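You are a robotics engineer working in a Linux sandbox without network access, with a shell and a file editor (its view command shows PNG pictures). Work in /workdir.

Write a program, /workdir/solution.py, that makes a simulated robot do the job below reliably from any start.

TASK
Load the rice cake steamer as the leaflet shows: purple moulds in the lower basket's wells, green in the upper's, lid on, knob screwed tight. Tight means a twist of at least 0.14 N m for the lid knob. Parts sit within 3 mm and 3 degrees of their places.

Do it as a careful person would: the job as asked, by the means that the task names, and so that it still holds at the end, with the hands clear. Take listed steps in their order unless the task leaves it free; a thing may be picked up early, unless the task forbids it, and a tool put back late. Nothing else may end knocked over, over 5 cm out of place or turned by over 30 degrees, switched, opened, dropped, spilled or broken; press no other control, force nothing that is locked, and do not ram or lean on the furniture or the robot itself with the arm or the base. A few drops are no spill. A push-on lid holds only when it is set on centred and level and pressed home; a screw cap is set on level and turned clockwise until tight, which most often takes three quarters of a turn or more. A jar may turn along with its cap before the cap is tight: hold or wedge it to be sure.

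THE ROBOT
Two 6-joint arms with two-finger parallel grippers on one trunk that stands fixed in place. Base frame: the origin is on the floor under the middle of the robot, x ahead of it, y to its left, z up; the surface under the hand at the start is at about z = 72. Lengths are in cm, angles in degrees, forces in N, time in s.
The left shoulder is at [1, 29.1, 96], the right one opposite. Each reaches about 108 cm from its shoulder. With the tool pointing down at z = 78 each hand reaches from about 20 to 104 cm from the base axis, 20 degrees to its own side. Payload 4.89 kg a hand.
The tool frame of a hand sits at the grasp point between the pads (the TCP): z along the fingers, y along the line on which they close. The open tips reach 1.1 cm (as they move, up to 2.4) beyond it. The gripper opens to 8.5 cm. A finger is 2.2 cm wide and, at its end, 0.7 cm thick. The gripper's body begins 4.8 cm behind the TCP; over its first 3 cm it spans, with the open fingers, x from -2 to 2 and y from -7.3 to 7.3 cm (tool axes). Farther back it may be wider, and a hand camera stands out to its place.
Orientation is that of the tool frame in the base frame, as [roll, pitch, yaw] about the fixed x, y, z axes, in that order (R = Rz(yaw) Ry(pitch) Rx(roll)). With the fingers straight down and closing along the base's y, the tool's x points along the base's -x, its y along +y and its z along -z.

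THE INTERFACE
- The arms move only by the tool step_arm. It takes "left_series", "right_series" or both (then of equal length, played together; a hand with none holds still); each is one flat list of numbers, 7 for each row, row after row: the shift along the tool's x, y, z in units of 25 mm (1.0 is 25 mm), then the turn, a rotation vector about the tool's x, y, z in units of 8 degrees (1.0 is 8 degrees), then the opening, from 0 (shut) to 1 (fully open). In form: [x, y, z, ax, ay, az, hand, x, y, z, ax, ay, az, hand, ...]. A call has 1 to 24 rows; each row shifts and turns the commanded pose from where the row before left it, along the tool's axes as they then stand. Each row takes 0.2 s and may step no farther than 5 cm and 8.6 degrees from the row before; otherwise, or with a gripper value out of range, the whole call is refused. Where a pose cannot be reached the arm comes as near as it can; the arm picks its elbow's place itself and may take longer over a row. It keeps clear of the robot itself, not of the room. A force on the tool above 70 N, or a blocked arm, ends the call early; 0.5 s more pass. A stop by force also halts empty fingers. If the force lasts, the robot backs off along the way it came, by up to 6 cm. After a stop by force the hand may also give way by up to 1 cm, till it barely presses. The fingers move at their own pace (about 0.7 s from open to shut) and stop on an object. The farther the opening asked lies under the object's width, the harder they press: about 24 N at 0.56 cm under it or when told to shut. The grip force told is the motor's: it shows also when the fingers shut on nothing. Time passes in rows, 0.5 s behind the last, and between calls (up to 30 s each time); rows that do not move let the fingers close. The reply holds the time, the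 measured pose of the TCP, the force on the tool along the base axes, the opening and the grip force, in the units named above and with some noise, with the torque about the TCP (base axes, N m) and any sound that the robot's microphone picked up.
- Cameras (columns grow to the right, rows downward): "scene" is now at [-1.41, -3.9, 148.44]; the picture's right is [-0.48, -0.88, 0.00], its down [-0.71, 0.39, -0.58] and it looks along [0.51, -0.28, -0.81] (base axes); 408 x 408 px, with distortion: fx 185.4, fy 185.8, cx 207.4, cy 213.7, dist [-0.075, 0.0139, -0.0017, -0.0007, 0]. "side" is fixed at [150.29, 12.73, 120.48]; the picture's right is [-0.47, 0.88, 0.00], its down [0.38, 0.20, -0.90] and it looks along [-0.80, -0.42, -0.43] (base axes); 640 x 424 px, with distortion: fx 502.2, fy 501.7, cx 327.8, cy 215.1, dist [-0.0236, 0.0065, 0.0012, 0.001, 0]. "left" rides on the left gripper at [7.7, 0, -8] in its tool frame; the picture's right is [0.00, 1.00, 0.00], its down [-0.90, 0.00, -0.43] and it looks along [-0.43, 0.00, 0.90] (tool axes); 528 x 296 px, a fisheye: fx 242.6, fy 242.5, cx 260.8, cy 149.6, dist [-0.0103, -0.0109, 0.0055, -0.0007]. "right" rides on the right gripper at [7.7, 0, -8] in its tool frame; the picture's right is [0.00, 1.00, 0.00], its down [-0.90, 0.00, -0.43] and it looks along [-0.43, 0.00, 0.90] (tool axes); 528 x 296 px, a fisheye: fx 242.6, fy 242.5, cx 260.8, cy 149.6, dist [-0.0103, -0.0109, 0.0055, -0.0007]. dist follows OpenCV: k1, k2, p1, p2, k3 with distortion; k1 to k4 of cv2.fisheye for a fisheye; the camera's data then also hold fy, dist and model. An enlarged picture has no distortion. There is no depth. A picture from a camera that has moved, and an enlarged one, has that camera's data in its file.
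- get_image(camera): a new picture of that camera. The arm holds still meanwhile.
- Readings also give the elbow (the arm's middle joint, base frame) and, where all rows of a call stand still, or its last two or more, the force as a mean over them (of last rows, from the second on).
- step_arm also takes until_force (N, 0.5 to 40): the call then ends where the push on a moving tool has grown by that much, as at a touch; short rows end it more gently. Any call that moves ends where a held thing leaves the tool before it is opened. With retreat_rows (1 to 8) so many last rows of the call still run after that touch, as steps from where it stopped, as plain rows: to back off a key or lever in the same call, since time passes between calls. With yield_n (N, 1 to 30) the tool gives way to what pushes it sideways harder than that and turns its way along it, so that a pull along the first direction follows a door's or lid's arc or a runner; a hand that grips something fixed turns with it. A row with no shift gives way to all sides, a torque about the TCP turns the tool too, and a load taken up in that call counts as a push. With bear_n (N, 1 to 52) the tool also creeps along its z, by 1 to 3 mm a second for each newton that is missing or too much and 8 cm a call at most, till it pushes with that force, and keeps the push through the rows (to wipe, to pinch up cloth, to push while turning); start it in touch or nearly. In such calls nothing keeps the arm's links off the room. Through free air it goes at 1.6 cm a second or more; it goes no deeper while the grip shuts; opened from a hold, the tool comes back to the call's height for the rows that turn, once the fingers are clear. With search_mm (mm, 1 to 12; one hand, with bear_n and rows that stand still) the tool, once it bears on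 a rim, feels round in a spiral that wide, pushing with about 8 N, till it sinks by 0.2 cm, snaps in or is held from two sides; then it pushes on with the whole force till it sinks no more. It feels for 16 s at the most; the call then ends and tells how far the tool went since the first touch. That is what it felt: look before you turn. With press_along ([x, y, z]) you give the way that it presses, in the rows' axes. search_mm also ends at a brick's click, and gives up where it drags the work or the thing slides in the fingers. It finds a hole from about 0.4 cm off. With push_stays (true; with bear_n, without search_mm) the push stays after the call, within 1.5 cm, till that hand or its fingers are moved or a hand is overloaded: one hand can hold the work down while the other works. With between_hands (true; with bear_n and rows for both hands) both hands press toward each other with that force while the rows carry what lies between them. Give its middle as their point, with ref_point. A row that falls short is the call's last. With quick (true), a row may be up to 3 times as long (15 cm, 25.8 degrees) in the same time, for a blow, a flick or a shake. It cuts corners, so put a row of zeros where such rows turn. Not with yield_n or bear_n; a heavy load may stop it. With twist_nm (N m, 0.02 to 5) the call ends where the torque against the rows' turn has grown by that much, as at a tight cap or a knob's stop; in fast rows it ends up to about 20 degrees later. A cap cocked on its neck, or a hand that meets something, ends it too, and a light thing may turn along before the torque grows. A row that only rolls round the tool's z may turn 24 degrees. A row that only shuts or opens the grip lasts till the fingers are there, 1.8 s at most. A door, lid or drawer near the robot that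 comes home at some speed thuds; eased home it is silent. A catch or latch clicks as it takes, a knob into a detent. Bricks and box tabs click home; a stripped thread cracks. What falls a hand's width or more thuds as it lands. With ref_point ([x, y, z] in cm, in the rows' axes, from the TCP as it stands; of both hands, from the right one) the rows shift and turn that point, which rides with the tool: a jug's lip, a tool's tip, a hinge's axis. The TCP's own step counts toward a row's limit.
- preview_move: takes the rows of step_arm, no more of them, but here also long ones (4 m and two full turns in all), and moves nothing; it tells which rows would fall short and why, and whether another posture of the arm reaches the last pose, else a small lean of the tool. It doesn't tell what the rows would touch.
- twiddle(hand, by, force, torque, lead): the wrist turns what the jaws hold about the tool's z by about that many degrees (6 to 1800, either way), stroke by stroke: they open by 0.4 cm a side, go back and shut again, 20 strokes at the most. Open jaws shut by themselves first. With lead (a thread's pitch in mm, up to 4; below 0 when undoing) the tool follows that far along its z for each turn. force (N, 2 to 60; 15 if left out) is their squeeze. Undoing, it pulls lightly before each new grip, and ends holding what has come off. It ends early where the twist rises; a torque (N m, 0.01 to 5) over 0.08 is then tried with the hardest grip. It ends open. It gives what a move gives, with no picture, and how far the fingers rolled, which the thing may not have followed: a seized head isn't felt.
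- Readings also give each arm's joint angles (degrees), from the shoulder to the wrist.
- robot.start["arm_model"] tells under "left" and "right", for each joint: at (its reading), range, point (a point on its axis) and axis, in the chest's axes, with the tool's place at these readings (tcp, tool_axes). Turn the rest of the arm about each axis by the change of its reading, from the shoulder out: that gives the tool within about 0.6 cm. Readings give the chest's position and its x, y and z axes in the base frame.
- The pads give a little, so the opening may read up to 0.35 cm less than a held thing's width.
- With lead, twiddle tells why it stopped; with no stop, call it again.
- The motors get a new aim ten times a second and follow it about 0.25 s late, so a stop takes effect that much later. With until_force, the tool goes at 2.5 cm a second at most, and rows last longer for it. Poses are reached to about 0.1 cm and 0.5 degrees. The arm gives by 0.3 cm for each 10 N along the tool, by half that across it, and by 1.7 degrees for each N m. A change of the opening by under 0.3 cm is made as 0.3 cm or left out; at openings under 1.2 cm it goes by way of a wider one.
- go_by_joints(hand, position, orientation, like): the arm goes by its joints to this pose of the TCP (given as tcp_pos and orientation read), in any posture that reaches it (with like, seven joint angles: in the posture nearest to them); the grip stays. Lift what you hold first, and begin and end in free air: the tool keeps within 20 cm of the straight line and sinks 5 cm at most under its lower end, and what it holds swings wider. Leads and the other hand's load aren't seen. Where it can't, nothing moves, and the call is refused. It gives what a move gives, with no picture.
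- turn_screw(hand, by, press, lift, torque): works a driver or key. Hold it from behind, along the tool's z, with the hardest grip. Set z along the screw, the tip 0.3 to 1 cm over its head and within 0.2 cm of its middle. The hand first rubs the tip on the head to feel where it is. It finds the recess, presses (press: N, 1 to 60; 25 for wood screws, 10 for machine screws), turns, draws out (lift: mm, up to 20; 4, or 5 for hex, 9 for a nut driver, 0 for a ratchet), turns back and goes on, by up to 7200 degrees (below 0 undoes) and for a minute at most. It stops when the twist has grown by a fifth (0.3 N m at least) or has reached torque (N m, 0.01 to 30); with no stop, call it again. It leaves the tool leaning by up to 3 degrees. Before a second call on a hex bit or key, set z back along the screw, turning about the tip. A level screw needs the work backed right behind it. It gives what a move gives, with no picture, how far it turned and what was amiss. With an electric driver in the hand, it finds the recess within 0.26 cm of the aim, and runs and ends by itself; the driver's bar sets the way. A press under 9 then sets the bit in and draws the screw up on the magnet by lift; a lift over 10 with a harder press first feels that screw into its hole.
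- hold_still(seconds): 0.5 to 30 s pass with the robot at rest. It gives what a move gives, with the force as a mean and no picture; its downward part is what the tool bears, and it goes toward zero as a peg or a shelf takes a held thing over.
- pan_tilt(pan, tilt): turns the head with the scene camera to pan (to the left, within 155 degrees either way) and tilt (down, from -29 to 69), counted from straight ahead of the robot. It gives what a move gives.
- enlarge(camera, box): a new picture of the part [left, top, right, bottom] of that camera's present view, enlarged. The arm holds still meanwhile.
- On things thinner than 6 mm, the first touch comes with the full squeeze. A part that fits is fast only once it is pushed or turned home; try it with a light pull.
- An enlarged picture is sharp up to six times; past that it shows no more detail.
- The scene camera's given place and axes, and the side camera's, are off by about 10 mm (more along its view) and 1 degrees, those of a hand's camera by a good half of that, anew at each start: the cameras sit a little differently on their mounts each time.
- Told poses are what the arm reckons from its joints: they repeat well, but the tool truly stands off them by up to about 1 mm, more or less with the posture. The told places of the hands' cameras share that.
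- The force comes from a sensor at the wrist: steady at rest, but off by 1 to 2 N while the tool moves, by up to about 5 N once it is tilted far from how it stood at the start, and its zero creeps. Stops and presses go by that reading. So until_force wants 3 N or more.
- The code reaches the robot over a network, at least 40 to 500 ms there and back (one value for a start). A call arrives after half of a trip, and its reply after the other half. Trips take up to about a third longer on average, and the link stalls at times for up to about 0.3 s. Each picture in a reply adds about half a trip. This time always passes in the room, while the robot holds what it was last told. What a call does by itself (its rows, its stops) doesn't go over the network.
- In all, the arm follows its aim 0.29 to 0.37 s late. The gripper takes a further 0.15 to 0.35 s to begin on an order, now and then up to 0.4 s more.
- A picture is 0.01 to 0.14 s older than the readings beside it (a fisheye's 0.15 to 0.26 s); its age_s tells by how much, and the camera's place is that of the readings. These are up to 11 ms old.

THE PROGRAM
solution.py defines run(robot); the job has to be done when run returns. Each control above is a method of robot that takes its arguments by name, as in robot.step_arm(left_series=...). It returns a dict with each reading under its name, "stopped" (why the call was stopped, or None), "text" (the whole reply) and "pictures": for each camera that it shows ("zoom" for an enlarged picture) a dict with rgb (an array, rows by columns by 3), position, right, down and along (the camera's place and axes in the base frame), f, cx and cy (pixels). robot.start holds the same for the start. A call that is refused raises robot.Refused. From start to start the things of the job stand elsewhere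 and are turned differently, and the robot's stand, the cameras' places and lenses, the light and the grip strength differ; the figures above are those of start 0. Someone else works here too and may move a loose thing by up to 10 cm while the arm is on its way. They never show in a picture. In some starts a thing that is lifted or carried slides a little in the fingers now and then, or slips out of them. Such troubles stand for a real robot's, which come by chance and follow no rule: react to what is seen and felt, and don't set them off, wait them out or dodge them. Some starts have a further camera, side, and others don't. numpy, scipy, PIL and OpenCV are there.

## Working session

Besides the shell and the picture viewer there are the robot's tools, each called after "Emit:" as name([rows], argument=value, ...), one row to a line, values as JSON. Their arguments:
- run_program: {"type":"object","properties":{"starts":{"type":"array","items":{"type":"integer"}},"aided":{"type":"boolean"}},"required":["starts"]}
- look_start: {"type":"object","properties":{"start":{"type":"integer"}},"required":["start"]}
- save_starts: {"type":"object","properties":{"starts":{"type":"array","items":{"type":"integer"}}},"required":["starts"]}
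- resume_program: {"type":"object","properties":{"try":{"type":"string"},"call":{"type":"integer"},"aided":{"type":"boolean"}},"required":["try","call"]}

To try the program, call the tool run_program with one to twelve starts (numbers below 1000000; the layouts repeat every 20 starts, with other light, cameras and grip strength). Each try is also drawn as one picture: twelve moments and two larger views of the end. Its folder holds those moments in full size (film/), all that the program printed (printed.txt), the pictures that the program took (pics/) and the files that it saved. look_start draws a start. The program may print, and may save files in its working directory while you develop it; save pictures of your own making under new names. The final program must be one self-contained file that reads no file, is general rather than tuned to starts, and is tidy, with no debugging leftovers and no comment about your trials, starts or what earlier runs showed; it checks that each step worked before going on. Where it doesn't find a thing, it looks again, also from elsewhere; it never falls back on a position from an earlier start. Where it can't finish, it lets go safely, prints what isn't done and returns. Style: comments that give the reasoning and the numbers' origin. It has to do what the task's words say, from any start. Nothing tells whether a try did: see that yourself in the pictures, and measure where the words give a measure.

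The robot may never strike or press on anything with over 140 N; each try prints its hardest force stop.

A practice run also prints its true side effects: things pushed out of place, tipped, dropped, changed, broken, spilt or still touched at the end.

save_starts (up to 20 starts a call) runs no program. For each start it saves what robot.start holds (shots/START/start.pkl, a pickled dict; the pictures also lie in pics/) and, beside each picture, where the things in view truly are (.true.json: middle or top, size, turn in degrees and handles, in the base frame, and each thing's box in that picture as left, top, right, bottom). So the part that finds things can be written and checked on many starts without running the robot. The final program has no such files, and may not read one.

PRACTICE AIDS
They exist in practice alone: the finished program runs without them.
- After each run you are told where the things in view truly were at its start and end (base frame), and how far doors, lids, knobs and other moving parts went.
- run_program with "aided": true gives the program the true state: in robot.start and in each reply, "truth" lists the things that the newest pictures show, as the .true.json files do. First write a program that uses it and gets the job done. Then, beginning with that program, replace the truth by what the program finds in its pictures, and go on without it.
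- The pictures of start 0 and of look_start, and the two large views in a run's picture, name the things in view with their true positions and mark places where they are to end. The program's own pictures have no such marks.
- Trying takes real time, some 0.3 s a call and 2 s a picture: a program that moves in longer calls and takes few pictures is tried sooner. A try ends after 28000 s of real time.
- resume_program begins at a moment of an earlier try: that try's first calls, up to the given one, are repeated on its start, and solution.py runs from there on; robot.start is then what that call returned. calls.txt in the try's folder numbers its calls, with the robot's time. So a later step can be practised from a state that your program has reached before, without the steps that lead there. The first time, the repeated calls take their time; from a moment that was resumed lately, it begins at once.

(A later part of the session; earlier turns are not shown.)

View /workdir/lay.png

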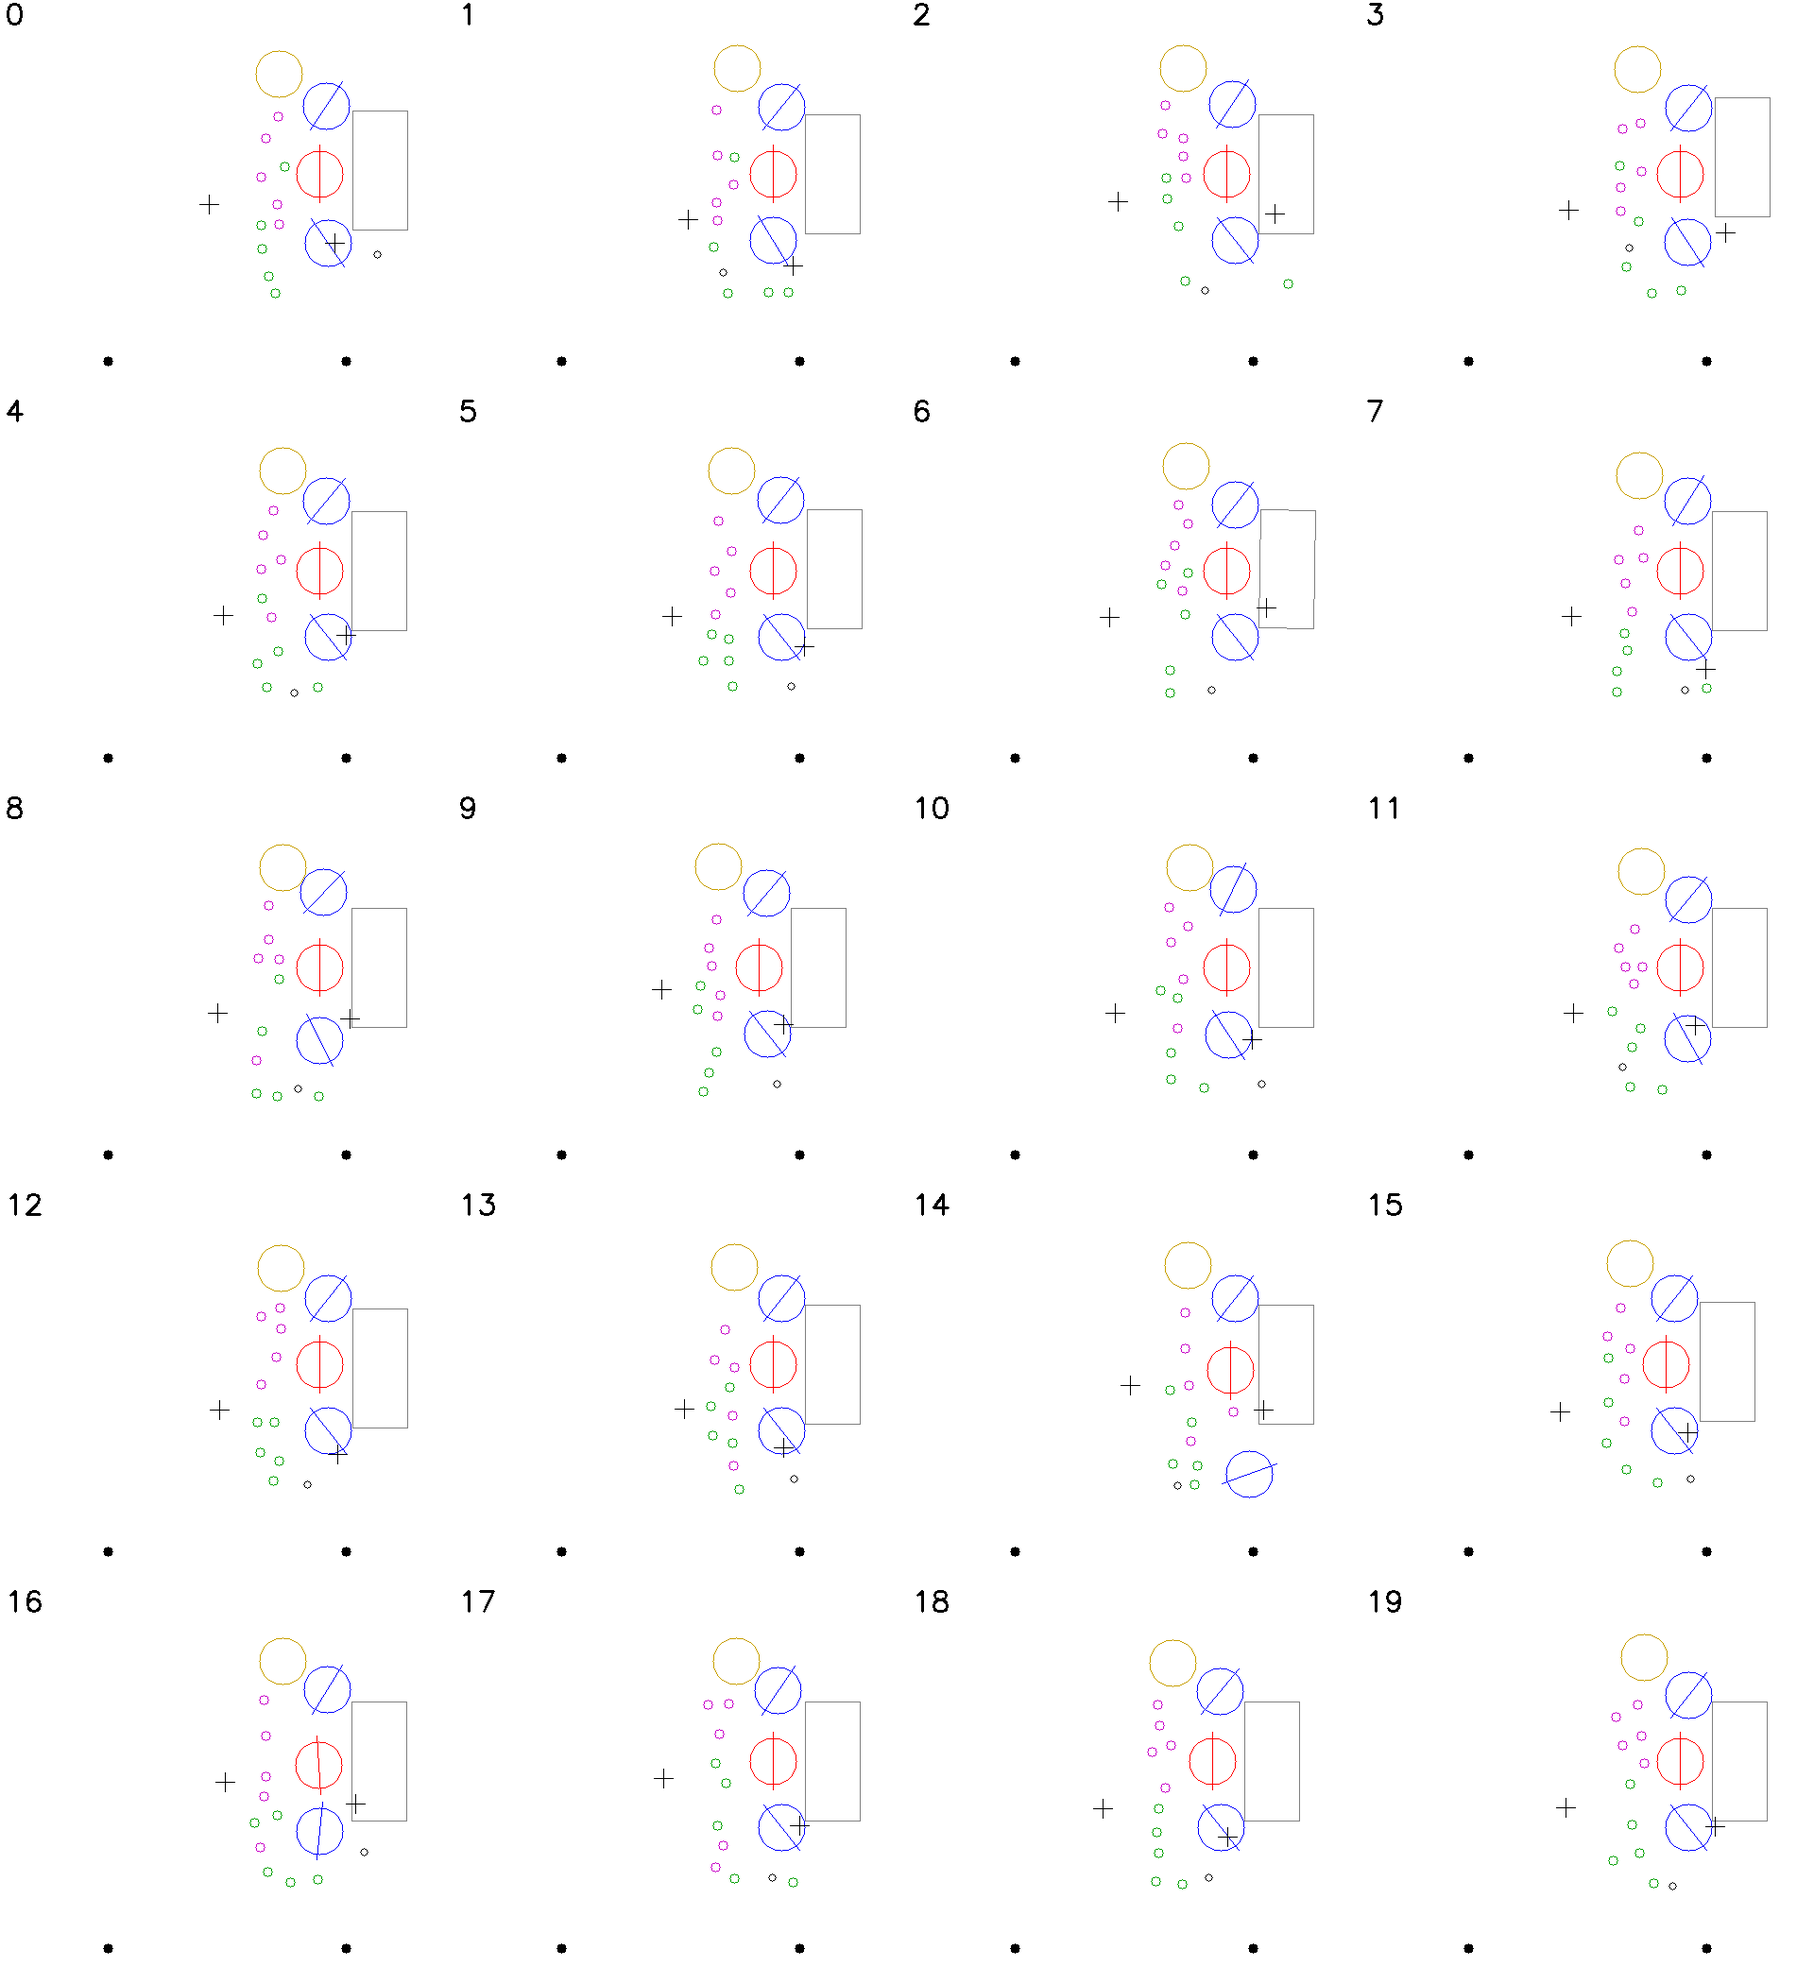

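```bash
cd /workdir; python3 -c "
import pickle,cv2,numpy as np
ims=[]
for s in range(20):
    d=pickle.load(open(f'shots/{s}/start.pkl','rb'))
    ims.append(cv2.resize(d['pictures']['side']['rgb'][:,:,::-1],(480,318)))
cv2.imwrite('m.png',np.vstack([np.hstack(ims[i:i+4]) for i in range(0,20,4)]))
"
cat > solution.py <<'E'
import numpy as np, cv2, pickle
def run(robot):
    s=robot.start
    r=robot.enlarge(camera='side',box=[100,70,320,270])
    print(r['text'])
    print({k:(v if k!='rgb' else v.shape) for k,v in r['pictures']['zoom'].items()})
    r=robot.enlarge(camera='side',box=[150,200,400,420])
    r=robot.enlarge(camera='right',box=[220,20,340,140])
    print({k:(v if k!='rgb' else v.shape) for k,v in r['pictures']['zoom'].items()})
    r=robot.enlarge(camera='right',box=[150,40,200,90])
    r=robot.step_arm(right_series=[0,0,-1,0,0,0,1]*2)
    print(r['text']); print(r.keys(), r['pictures'].keys())
    r=robot.get_image(camera='right')
    print(r['text'])
    r=robot.preview_move(right_series=[-24,8,10,0,0,0,1])
    print(r)
E
```

```text
(no output)
```

View /workdir/m.png

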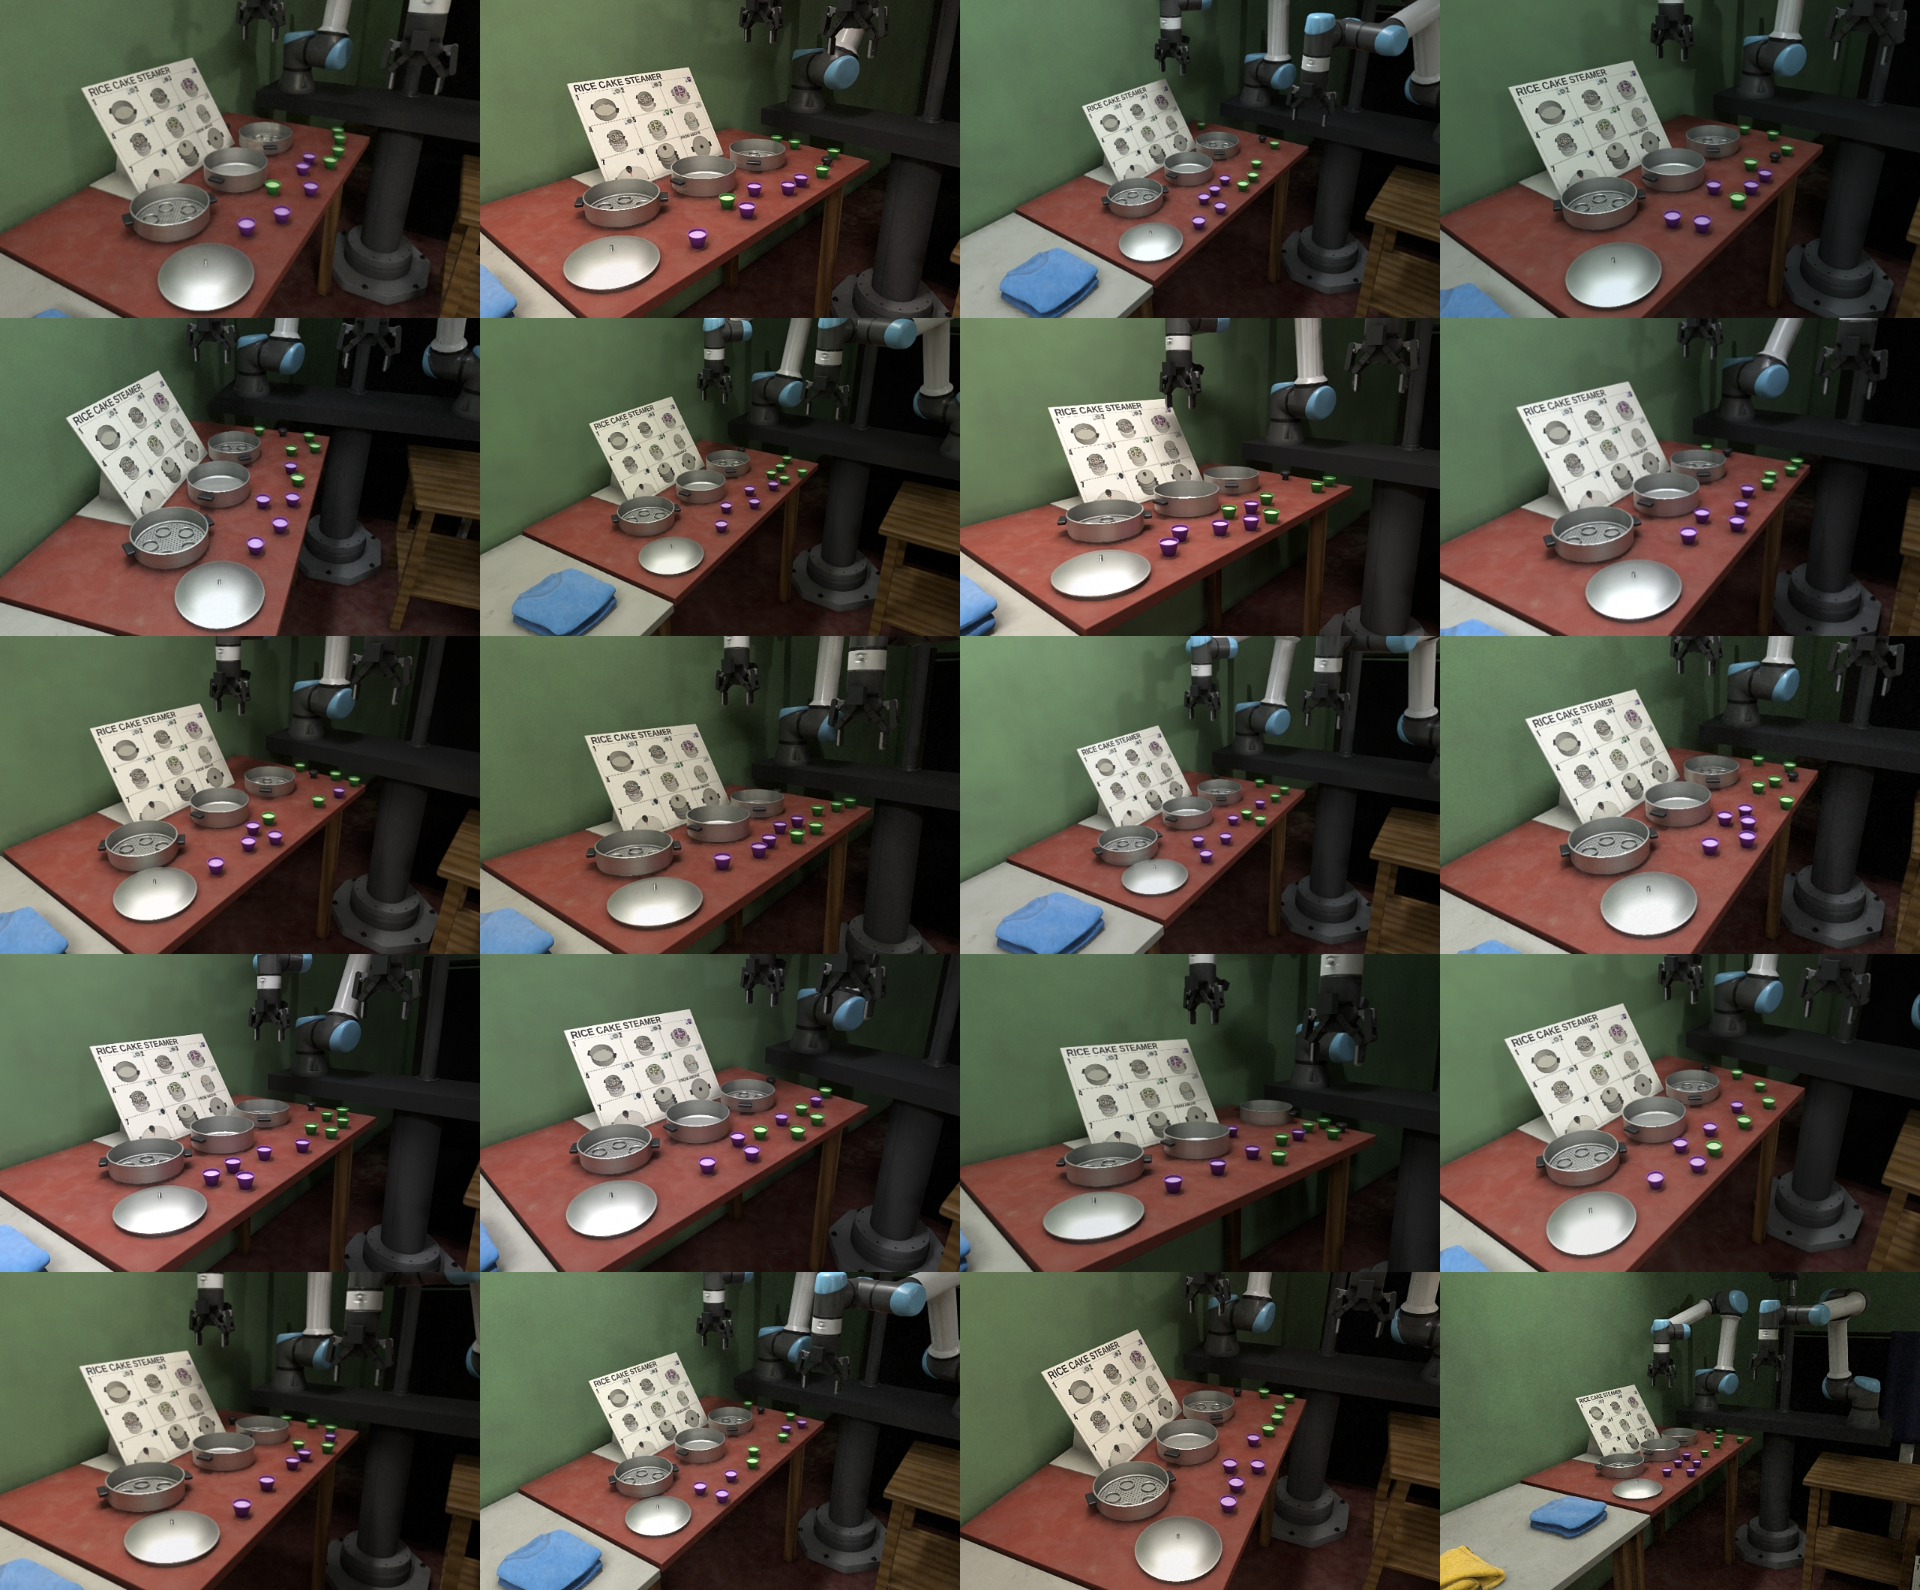

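Emit:
run_program(starts=[0], aided=true)

```text
start 0: the program ran to its end; ended at 2 s after 7 calls; force stops 0; side effects: none; picture: runs/002_start0/film.png
truly, at the start (base frame, cm): steamer pot middle [72.0, -32.7, 74.7], turned -180.0 degrees; steamer basket middle [96.0, -35.2, 74.4], turned 146.0 degrees; purple cake mould middle [84.6, -13.7, 73.4], turned 46.0 degrees; purple cake mould middle [92.3, -18.3, 73.4], turned 155.0 degrees; purple cake mould middle [61.3, -17.7, 73.4], turned -158.0 degrees; purple cake mould middle [70.8, -12.0, 73.4], turned -73.0 degrees; purple cake mould middle [54.3, -18.4, 73.4], turned -86.0 degrees; steamer basket middle [47.6, -35.7, 74.4], turned -145.0 degrees; green cake mould middle [53.9, -12.3, 73.4], turned -174.0 degrees; green cake mould middle [74.6, -20.5, 73.4], turned 90.0 degrees; green cake mould middle [29.7, -17.2, 73.4], turned 1.0 degrees; green cake mould middle [35.8, -14.7, 73.4], turned 57.0 degrees; green cake mould middle [45.4, -12.4, 73.4], turned -64.0 degrees; steamer lid middle [107.1, -18.5, 73.9], turned 176.0 degrees; lid knob middle [43.6, -53.0, 73.4], turned 131.0 degrees; steamer leaflet middle [73.2, -54.2, 85.3], turned 180.0 degrees
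truly, at the end (base frame, cm): steamer pot middle [72.0, -32.7, 74.7], turned -180.0 degrees; steamer basket middle [96.0, -35.2, 74.4], turned 146.0 degrees; purple cake mould middle [84.6, -13.7, 73.4], turned 46.0 degrees; purple cake mould middle [92.3, -18.3, 73.4], turned 155.0 degrees; purple cake mould middle [61.3, -17.7, 73.4], turned -158.0 degrees; purple cake mould middle [70.8, -12.0, 73.4], turned -73.0 degrees; purple cake mould middle [54.3, -18.4, 73.4], turned -86.0 degrees; steamer basket middle [47.6, -35.7, 74.4], turned -145.0 degrees; green cake mould middle [53.9, -12.3, 73.4], turned -174.0 degrees; green cake mould middle [74.6, -20.5, 73.4], turned 90.0 degrees; green cake mould middle [29.7, -17.2, 73.4], turned 1.0 degrees; green cake mould middle [35.8, -14.7, 73.4], turned 57.0 degrees; green cake mould middle [45.4, -12.4, 73.4], turned -64.0 degrees; steamer lid middle [107.1, -18.5, 73.9], turned 176.0 degrees; lid knob middle [43.6, -53.0, 73.4], turned 131.0 degrees; steamer leaflet middle [73.2, -54.2, 85.3], turned 180.0 degrees
 by 15.0 cm and 0.0 degrees; no clear posture reaches the last pose from here)', 'right hand would fall short': 'row 1 (row 1: joint 3 at its end (1 is at the shoulder); short by 15.0 cm and 0.0 degrees; no clear posture reaches the last pose from here)', 'truth': [{'name': 'steamer pot', 'centre': [72.0, -32.7, 74.7], 'size': [20.6, 17.0, 5.4], 'yaw': -180.0, 'tilt': 0, 'foot_top_z': [72.0, 77.4]}, {'name': 'steamer basket', 'centre': [96.0, -35.2, 74.4], 'size': [20.6, 17.0, 4.8], 'yaw': 146.0, 'tilt': 0, 'foot_top_z': [72.0, 76.8]}, {'name': 'purple cake mould', 'centre': [84.6, -13.7, 73.4], 'size': [3.8, 3.8, 2.8], 'yaw': 46.0, 'tilt': 0, 'foot_top_z': [72.0, 74.8]}, {'name': 'purple cake mould', 'centre':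 [92.3, -18.3, 73.4], 'size': [3.8, 3.8, 2.8], 'yaw': 155.0, 'tilt': 0, 'foot_top_z': [72.0, 74.8]}, {'name': 'purple cake mould', 'centre': [61.3, -17.7, 73.4], 'size': [3.8, 3.8, 2.8], 'yaw': -158.0, 'tilt': 0, 'foot_top_z': [72.0, 74.8]}, {'name': 'purple cake mould', 'centre': [70.8, -12.0, 73.4], 'size': [3.8, 3.8, 2.8], 'yaw': -73.0, 'tilt': 0, 'foot_top_z': [72.0, 74.8]}, {'name': 'purple cake mould', 'centre': [54.3, -18.4, 73.4], 'size': [3.8, 3.8, 2.8], 'yaw': -86.0, 'tilt': 0, 'foot_top_z': [72.0, 74.8]}, {'name': 'steamer basket', 'centre': [47.6, -35.7, 74.4], 'size': [20.6, 17.0, 4.8], 'yaw': -145.0, 'tilt': 0, 'foot_top_z': [72.0, 76.8]}, {'name': 'green cake mould', 'centre': [53.9, -12.3, 73.4], 'size': [3.8, 3.8, 2.8], 'yaw': -174.0, 'tilt': 0, 'foot_top_z': [72.0, 74.8]}, {'name': 'green cake mould', 'centre': [74.6, -20.5, 73.4], 'size': [3.8, 3.8, 2.8], 'yaw': 90.0, 'tilt': 0, 'foot_top_z': [72.0, 74.8]}, {'name': 'green cake mould', 'centre': [29.7, -17.2, 73.4], 'size': [3.8, 3.8, 2.8], 'yaw': 1.0, 'tilt': 0, 'foot_top_z': [72.0, 74.8]}, {'name': 'green cake mould', 'centre': [35.8, -14.7, 73.4], 'size': [3.8, 3.8, 2.8], 'yaw': 57.0, 'tilt': 0, 'foot_top_z': [72.0, 74.8]}, {'name': 'green cake mould', 'centre': [45.4, -12.4, 73.4], 'size': [3.8, 3.8, 2.8], 'yaw': -64.0, 'tilt': 0, 'foot_top_z': [72.0, 74.8]}, {'name': 'steamer lid', 'centre': [107.1, -18.5, 73.9], 'size': [17.1, 17.1, 3.9], 'yaw': 176.0, 'tilt': 0, 'foot_top_z': [72.0, 75.9]}, {'name': 'lid knob', 'centre': [43.6, -53.0, 73.4], 'size': [3.3, 3.3, 2.7], 'yaw': 131.0, 'tilt': 0, 'foot_top_z': [72.0, 74.7]}, {'name': 'steamer leaflet', 'centre': [73.2, -54.2, 85.3], 'size': [42.0, 19.3, 26.5], 'yaw': 180.0, 'tilt': 0, 'foot_top_z': [72.0, 98.5]}], 'pictures': {}}
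```

```bash
cd /workdir; ls -R runs | head -60; cut -c1-600 runs/002_start0/printed.txt | head -80; cat runs/002_start0/calls.txt | cut -c1-300
```

```text
runs:
002_start0

runs/002_start0:
calls.txt
film
film.png
pics
printed.txt
solution.py

runs/002_start0/film:
00_0s.png
01_0s.png
02_0s.png
03_0s.png
04_0s.png
05_0s.png
06_2s.png
07_2s.png
08_2s.png
09_2s.png
10_2s.png
11_2s.png

runs/002_start0/pics:
000_left.json
000_left.png
000_right.json
000_right.png
000_scene.json
000_scene.png
000_side.json
000_side.png
001_zoom.json
001_zoom.png
002_zoom.json
002_zoom.png
003_zoom.json
003_zoom.png
004_zoom.json
004_zoom.png
006_right.json
006_right.png
2.09 times; it has an f, cx and cy of its own
{'position': array([150.29,  12.73, 120.48]), 'right': array([-0.47  ,  0.8827,  0.    ]), 'down': array([ 0.3815,  0.2031, -0.9018]), 'along': array([-0.796 , -0.4238, -0.4322]), 'f': 1051.8, 'cx': 568.7, 'cy': 306.9, 'age_s': 0.055, 'rgb': (422, 640, 3)}
{'position': array([ 39.87, -38.18, 113.64]), 'right': array([-0.0036,  1.    , -0.0045]), 'down': array([0.9014, 0.0052, 0.433 ]), 'along': array([ 0.4331, -0.0025, -0.9014]), 'f': 907.1, 'cx': 177.5, 'cy': 564.1, 'age_s': 0.214, 'rgb': (528, 528, 3)}
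t: 1.6
left_tcp_pos: [61.17, 6.12, 99.55]
left_orientation: [-179.9, 0.0, -180.0]
left_force: [0.0, -0.2, 0.0]
left_torque: [0.04, 0.0, 0.0]
left_gripper_width: 8.53
left_grasp_force: 0.1
left_joint angles: [21.3, 23.4, 0.0, 83.3, 106.7, 89.9, 21.3]
left_elbow: [21.49, 35.19, 135.0]
right_tcp_pos: [47.52, -38.18, 110.66]
right_orientation: [-179.8, 0.2, -179.9]
right_force: [0.0, -0.4, -1.0]
right_torque: [0.06, -0.01, -0.01]
right_gripper_width: 8.53
right_grasp_force: 0.1
right_joint angles: [-13.4, -13.2, 0.0, 106.9, 94.0, 90.1, -13.5]
right_elbow: [-3.29, -39.1, 137.4]
right joints allow a turn about the tool's z of: [180.0, -160.0]
chest position: [-0.01, -0.02, 96.0]
chest axes: [[1.0, 0.0, 0.0], [0.0, 1.0, 0.0], [0.0, 0.0, 1.0]]
head pan, tilt: [-28.5, 54.2]
dict_keys(['stopped', 'text', 't', 'left_tcp_pos', 'left_orientation', 'left_force', 'left_torque', 'left_gripper_width', 'left_grasp_force', 'left_joint angles', 'left_elbow', 'right_tcp_pos', 'right_orientation', 'right_force', 'right_torque', 'right_gripper_width', 'right_grasp_force', 'right_joint angles', 'right_elbow', "right joints allow a turn about the tool's z of", 'chest position', 'chest axes', 'head pan, tilt', 'truth', 'pictures']) dict_keys([])
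taken
{'stopped': None, 'text': 'right hand would fall short: row 1 (row 1: joint 3 at its end (1 is at the shoulder); short by 15.0 cm and 0.0 degrees; no clear posture reaches the last pose from here)', 'right hand would fall short': 'row 1 (row 1: joint 3 at its end (1 is at the shoulder); short by 15.0 cm and 0.0 degrees; no clear posture reaches the last pose from here)', 'truth': [{'name': 'steamer pot', 'centre': [72.0, -32.7, 74.7], 'size': [20.6, 17.0, 5.4], 'yaw': -180.0, 'tilt': 0, 'foot_top_z': [72.0, 77.4]}, {'name': 'steamer basket', 'centre': [96.0, -35.2, 74.4], 'size': [20.6, 17.0, 
1 0.1 s enlarge
2 0.2 s enlarge
3 0.3 s enlarge
4 0.5 s enlarge
5 1.6 s step_arm
6 1.7 s get_image
7 1.9 s preview_move
```

View /workdir/runs/002_start0/pics/001_zoom.png

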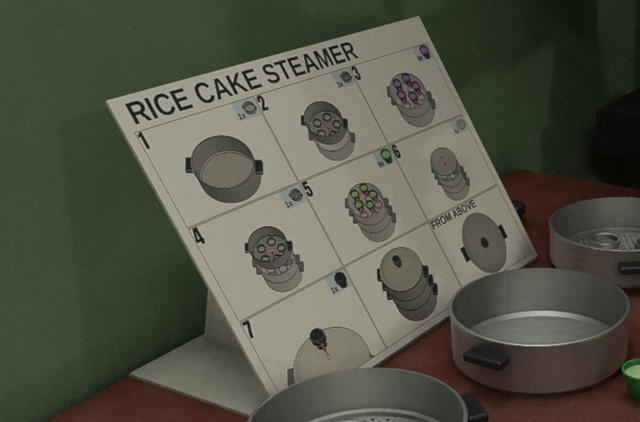

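View /workdir/runs/002_start0/pics/002_zoom.png

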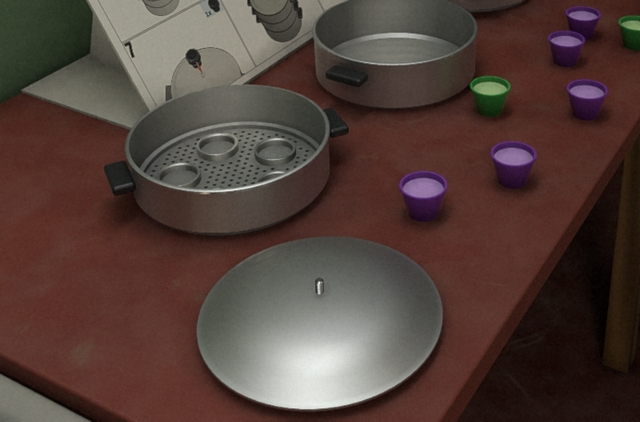

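View /workdir/runs/002_start0/pics/003_zoom.png

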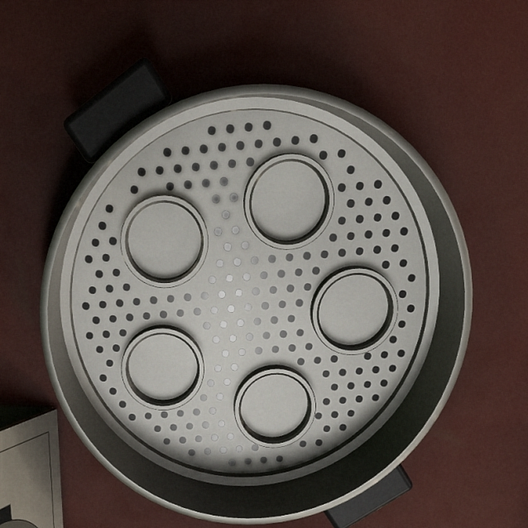

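View /workdir/runs/002_start0/pics/004_zoom.png

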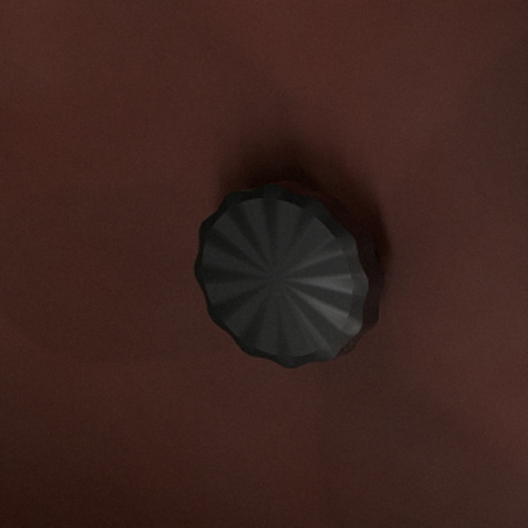

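View /workdir/runs/002_start0/film.png

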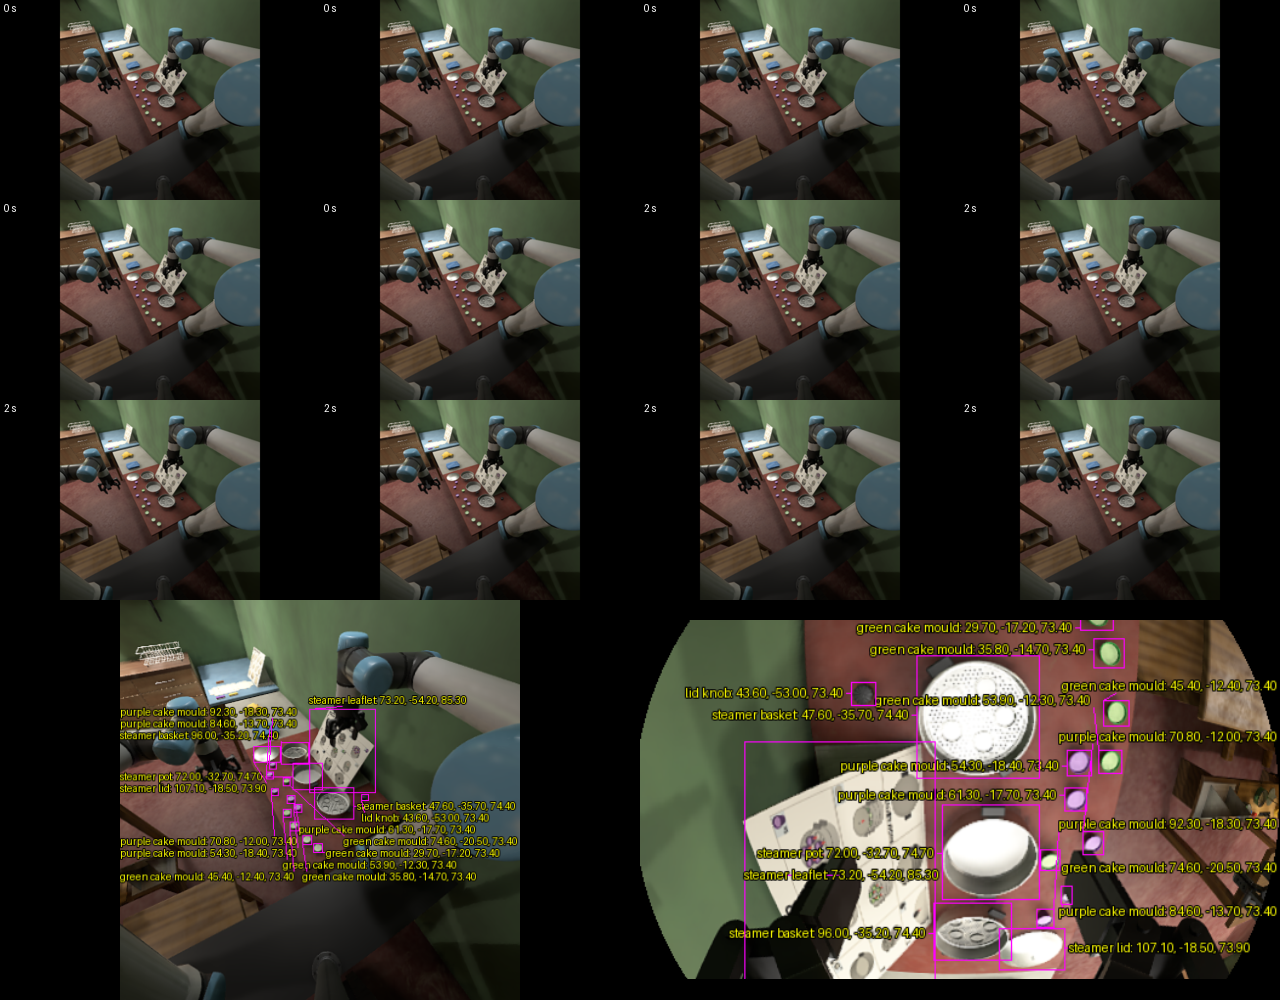

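```bash
mkdir -p /workdir/dev && cd /workdir/dev && cat > exlib.py <<'E'
import numpy as np, cv2, pickle
from scipy.spatial.transform import Rotation as Rot
def Rz(a): return Rot.from_euler('z',a,degrees=True).as_matrix()
DOWN=np.diag([-1.,1,-1])
def ori(yaw=0,pitch=0,roll=0):
    # pitch>0: fingers swing toward tool -x (outward)
    return Rz(yaw)@DOWN@Rot.from_euler('y',-pitch,degrees=True).as_matrix()@Rot.from_euler('x',roll,degrees=True).as_matrix()
CAMP=np.array([7.7,0,-8]); CAMZ=np.array([-0.43,0,0.9025])
class Arm:
    def __init__(s,robot,hand='right'):
        s.robot=robot;s.h=hand;s.r=robot.start;s.g=min(1,s.r[hand+'_gripper_width']/8.5);s.log=[]
    @property
    def p(s): return np.array(s.r[s.h+'_tcp_pos'])
    @property
    def R(s): return Rot.from_euler('xyz',s.r[s.h+'_orientation'],degrees=True).as_matrix()
    def rows(s,p,R,step=4.0,ang=8):
        p0,R0=s.p,s.R
        rv=Rot.from_matrix(R0.T@R).as_rotvec()
        n=int(max(1,np.ceil(np.linalg.norm(p-p0)/step),np.ceil(np.degrees(np.linalg.norm(rv))/ang)))
        out=[]
        for i in range(n):
            Ri=R0@Rot.from_rotvec(rv*i/n).as_matrix()
            out.append([*(Ri.T@(p-p0)/n/2.5),*(np.degrees(rv)/n/8),s.g])
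        return out
    def send(s,rows,**k):
        for i in range(0,len(rows),24):
            s.r=s.robot.step_arm(**{s.h+'_series':[float(v) for r in rows[i:i+24] for v in r]},**k)
            if s.r['stopped']: print('stopped',s.r['stopped']);break
        return s.r
    def move(s,p,R=None,step=4.0,ang=8,rest=1,**k):
        p=np.array(p,float);R=s.R if R is None else R
        s.send(s.rows(p,R,step,ang)+[[0]*6+[s.g]]*rest,**k)
        print('move',p.round(2),'err',(s.p-p).round(2),np.degrees(Rot.from_matrix(R.T@s.R).as_rotvec()).round(2),'F',s.r[s.h+'_force'],'q',s.r[s.h+'_joint angles'],'t',s.r['t'])
        return s.r
    def grip(s,w,n=1):
        s.g=w/8.5
        s.send([[0]*6+[s.g]]*n)
        print('grip',w,s.r[s.h+'_gripper_width'],s.r[s.h+'_grasp_force'],s.p,s.r[s.h+'_force'])
    def aim(s,t,d,R):
        s.move(np.array(t)-R@(CAMP+CAMZ*d),R)
    def shot(s,box=None,cam=None):
        cam=cam or s.h
        r=s.robot.get_image(camera=cam) if box is None else s.robot.enlarge(camera=cam,box=list(box))
        pic=list(r['pictures'].values())[0]
        s.log.append(dict(pic=pic,p=s.p,R=s.R,truth=r.get('truth'),w=s.r[s.h+'_gripper_width'],box=box))
        return pic
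    def save(s): pickle.dump(s.log,open('log.pkl','wb'))
E
cat > e1.py <<'E'
def run(robot):
    L=Arm(robot,'left'); L.move(L.p+[-5,25,8])
    a=Arm(robot)
    a.move([60,-25,110],ori(0))
    a.move([60,-25,110],ori(-90))
    R=ori(-90,25)
    a.aim([73,-50,86],38,R)
    a.shot()
    for y in (60,125,190):
        for x in (135,220,305):
            a.shot([x,y,x+90,y+70])
    a.move([60,-25,105],ori(0))
    # straight-down views of parts
    R=ori(0,-25.5)
    for t in ([47.6,-35.7,76],[72,-32.7,76]):
        a.aim(t,27,R); a.shot(); a.shot([161,50,361,250])
    R=ori(-90,0)
    for t in ([72,-32.7,76],[47.6,-35.7,76]):
        a.aim(t,27,R); a.shot(); a.shot([161,50,361,250])
    # low side views
    R=ori(-90,40)
    a.move([48,-5,100],R)
    a.aim([47.6,-35.7,78],42,R); a.shot(); a.shot([191,120,331,220])
    a.save()
E
cat exlib.py e1.py > ../solution.py
```

```text
(no output)
```

Emit:
run_program(starts=[0], aided=true)

```text
start 0: the program ran to its end; ended at 29 s after 31 calls; force stops 0; side effects: none; picture: runs/003_start0/film.png
truly, at the start (base frame, cm): steamer pot middle [72.0, -32.7, 74.7], turned -180.0 degrees; steamer basket middle [96.0, -35.2, 74.4], turned 146.0 degrees; purple cake mould middle [84.6, -13.7, 73.4], turned 46.0 degrees; purple cake mould middle [92.3, -18.3, 73.4], turned 155.0 degrees; purple cake mould middle [61.3, -17.7, 73.4], turned -158.0 degrees; purple cake mould middle [70.8, -12.0, 73.4], turned -73.0 degrees; purple cake mould middle [54.3, -18.4, 73.4], turned -86.0 degrees; steamer basket middle [47.6, -35.7, 74.4], turned -145.0 degrees; green cake mould middle [53.9, -12.3, 73.4], turned -174.0 degrees; green cake mould middle [74.6, -20.5, 73.4], turned 90.0 degrees; green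 cake mould middle [29.7, -17.2, 73.4], turned 1.0 degrees; green cake mould middle [35.8, -14.7, 73.4], turned 57.0 degrees; green cake mould middle [45.4, -12.4, 73.4], turned -64.0 degrees; steamer lid middle [107.1, -18.5, 73.9], turned 176.0 degrees; lid knob middle [43.6, -53.0, 73.4], turned 131.0 degrees; steamer leaflet middle [73.2, -54.2, 85.3], turned 180.0 degrees
truly, at the end (base frame, cm): steamer pot middle [72.0, -32.7, 74.7], turned -180.0 degrees; steamer basket middle [96.0, -35.2, 74.4], turned 146.0 degrees; purple cake mould middle [84.6, -13.7, 73.4], turned 46.0 degrees; purple cake mould middle [92.3, -18.3, 73.4], turned 155.0 degrees; purple cake mould middle [61.3, -17.7, 73.4], turned -158.0 degrees; purple cake mould middle [70.8, -12.0, 73.4], turned -73.0 degrees; purple cake mould middle [54.3, -18.4, 73.4], turned -86.0 degrees; steamer basket middle [47.6, -35.7, 74.4], turned -145.0 degrees; green cake mould middle [53.9, -12.3, 73.4], turned -174.0 degrees; green cake mould middle [74.6, -20.5, 73.4], turned 90.0 degrees; green cake mould middle [29.7, -17.2, 73.4], turned 1.0 degrees; green cake mould middle [35.8, -14.7, 73.4], turned 57.0 degrees; green cake mould middle [45.4, -12.4, 73.4], turned -64.0 degrees; steamer lid middle [107.1, -18.5, 73.9], turned 176.0 degrees; lid knob middle [43.6, -53.0, 73.4], turned 131.0 degrees
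move [ 56.16  31.15 107.55] err [ 0.01 -0.04  0.05] [0. 0. 0.] F [0.1, -0.5, -0.1] q [-2.9, 1.2, 0.0, 98.6, 99.8, 89.9, -2.9] t 2.2
move [ 60. -25. 110.] err [-0.05  0.01  0.03] [ 0.2 -0.1 -0.1] F [0.2, -0.4, -0.5] q [3.9, 8.0, 0.0, 87.6, 95.7, 90.2, 3.7] t 4.1
move [ 60. -25. 110.] err [-0.05 -0.02  0.02] [-0.   0.2  0. ] F [0.1, 0.2, 0.0] q [3.7, 8.0, 0.0, 87.7, 95.7, 89.8, 93.7] t 7.4
move [ 73.   -31.06 106.18] err [-0.02  0.03 -0.02] [0.33 0.1  0.27] F [0.3, 0.0, -0.5] q [6.5, 28.3, 0.0, 68.5, 93.5, 114.7, 97.6] t 9.1
move [ 60. -25. 105.] err [-0.03 -0.1   0.  ] [-0.1 -0.2 -0.2] F [0.4, -0.6, -0.3] q [3.6, 9.0, 0.0, 94.0, 103.2, 89.9, 3.4] t 13.8
move [ 51.12 -35.7   92.46] err [ 0.01 -0.01  0.05] [ 0.   0.2 -0. ] F [-0.3, -0.7, -0.5] q [-7.4, 14.7, 0.0, 103.5, 92.6, 93.2, -6.7] t 15.7
move [ 75.52 -32.7   92.46] err [-0.01  0.06  0.08] [ 0.04 -0.2  -0.09] F [-0.3, 0.0, -0.1] q [-2.9, 47.8, 0.0, 50.9, 73.4, 91.3, -2.7] t 18.4
move [ 72.   -28.79  92.37] err [-0.04 -0.03 -0.03] [ 0.1  0.1 -0.1] F [0.4, 0.1, -0.1] q [-0.2, 28.8, 0.0, 86.4, 115.1, 89.9, 89.7] t 22.1
move [ 47.6  -31.79  92.37] err [ 0.04  0.03 -0.1 ] [ 0.   0.1 -0.1] F [0.6, -0.1, -0.4] q [-4.4, -2.3, 0.0, 126.4, 124.1, 89.9, 85.5] t 24.7
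move [ 48.  -5. 100.] err [ 0.04  0.06 -0.1 ] [-0.24 -0.4   0.08] F [0.7, 0.1, -0.1] q [40.0, 27.4, 0.0, 78.4, 77.2, 119.9, 137.8] t 27.2
move [47.6  -8.54 94.25] err [0.04 0.02 0.02] [ 0.3  0.1 -0. ] F [0.3, 0.3, 0.0] q [37.6, 26.0, 0.0, 89.3, 88.1, 120.4, 135.1] t 28.5
```

```bash
cd /workdir; ls runs/003_start0 runs/003_start0/*/ | tr '\n' ' '; cat > dev/mont.py <<'E'
import sys,cv2,numpy as np
# mont.py out cols width files...
out,cols,w=sys.argv[1],int(sys.argv[2]),int(sys.argv[3])
ims=[cv2.imread(f) for f in sys.argv[4:]]
ims=[cv2.resize(i,(w,int(i.shape[0]*w/i.shape[1])),interpolation=cv2.INTER_AREA if i.shape[1]>w else cv2.INTER_CUBIC) for i in ims]
for i,f in zip(ims,sys.argv[4:]): cv2.putText(i,f.split('/')[-1][:-4],(2,12),0,.4,(0,255,255),1)
h=max(i.shape[0] for i in ims)
ims=[np.pad(i,((0,h-i.shape[0]),(0,0),(0,0))) for i in ims]
while len(ims)%cols: ims.append(ims[0]*0)
cv2.imwrite(out,np.vstack([np.hstack(ims[i:i+cols]) for i in range(0,len(ims),cols)]))
E
P=runs/003_start0/pics; python3 dev/mont.py m.png 3 528 $(ls $P/*zoom.png | head -9); python3 dev/mont.py m2.png 3 528 $(ls $P/*zoom.png | tail -5) $(ls $P/*right.png | sed -n 2p)
```

```text
runs/003_start0: calls.txt film film.png log.pkl pics printed.txt solution.py  runs/003_start0/film/: 00_0s.png 01_0s.png 02_7s.png 03_7s.png 04_14s.png 05_14s.png 06_22s.png 07_22s.png 08_27s.png 09_27s.png 10_29s.png 11_29s.png  runs/003_start0/pics/: 000_left.json 000_left.png 000_right.json 000_right.png 000_scene.json 000_scene.png 000_side.json 000_side.png 006_right.json 006_right.png 007_zoom.json 007_zoom.png 008_zoom.json 008_zoom.png 009_zoom.json 009_zoom.png 010_zoom.json 010_zoom.png 011_zoom.json 011_zoom.png 012_zoom.json 012_zoom.png 013_zoom.json 013_zoom.png 014_zoom.json 014_zoom.png 015_zoom.json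 015_zoom.png 019_right.json 019_right.png 020_zoom.json 020_zoom.png 022_right.json 022_right.png 023_zoom.json 023_zoom.png 026_right.json 026_right.png 027_zoom.json 027_zoom.png 029_right.json 029_right.png 030_zoom.json 030_zoom.png 034_right.json 034_right.png 035_zoom.json 035_zoom.png 
```

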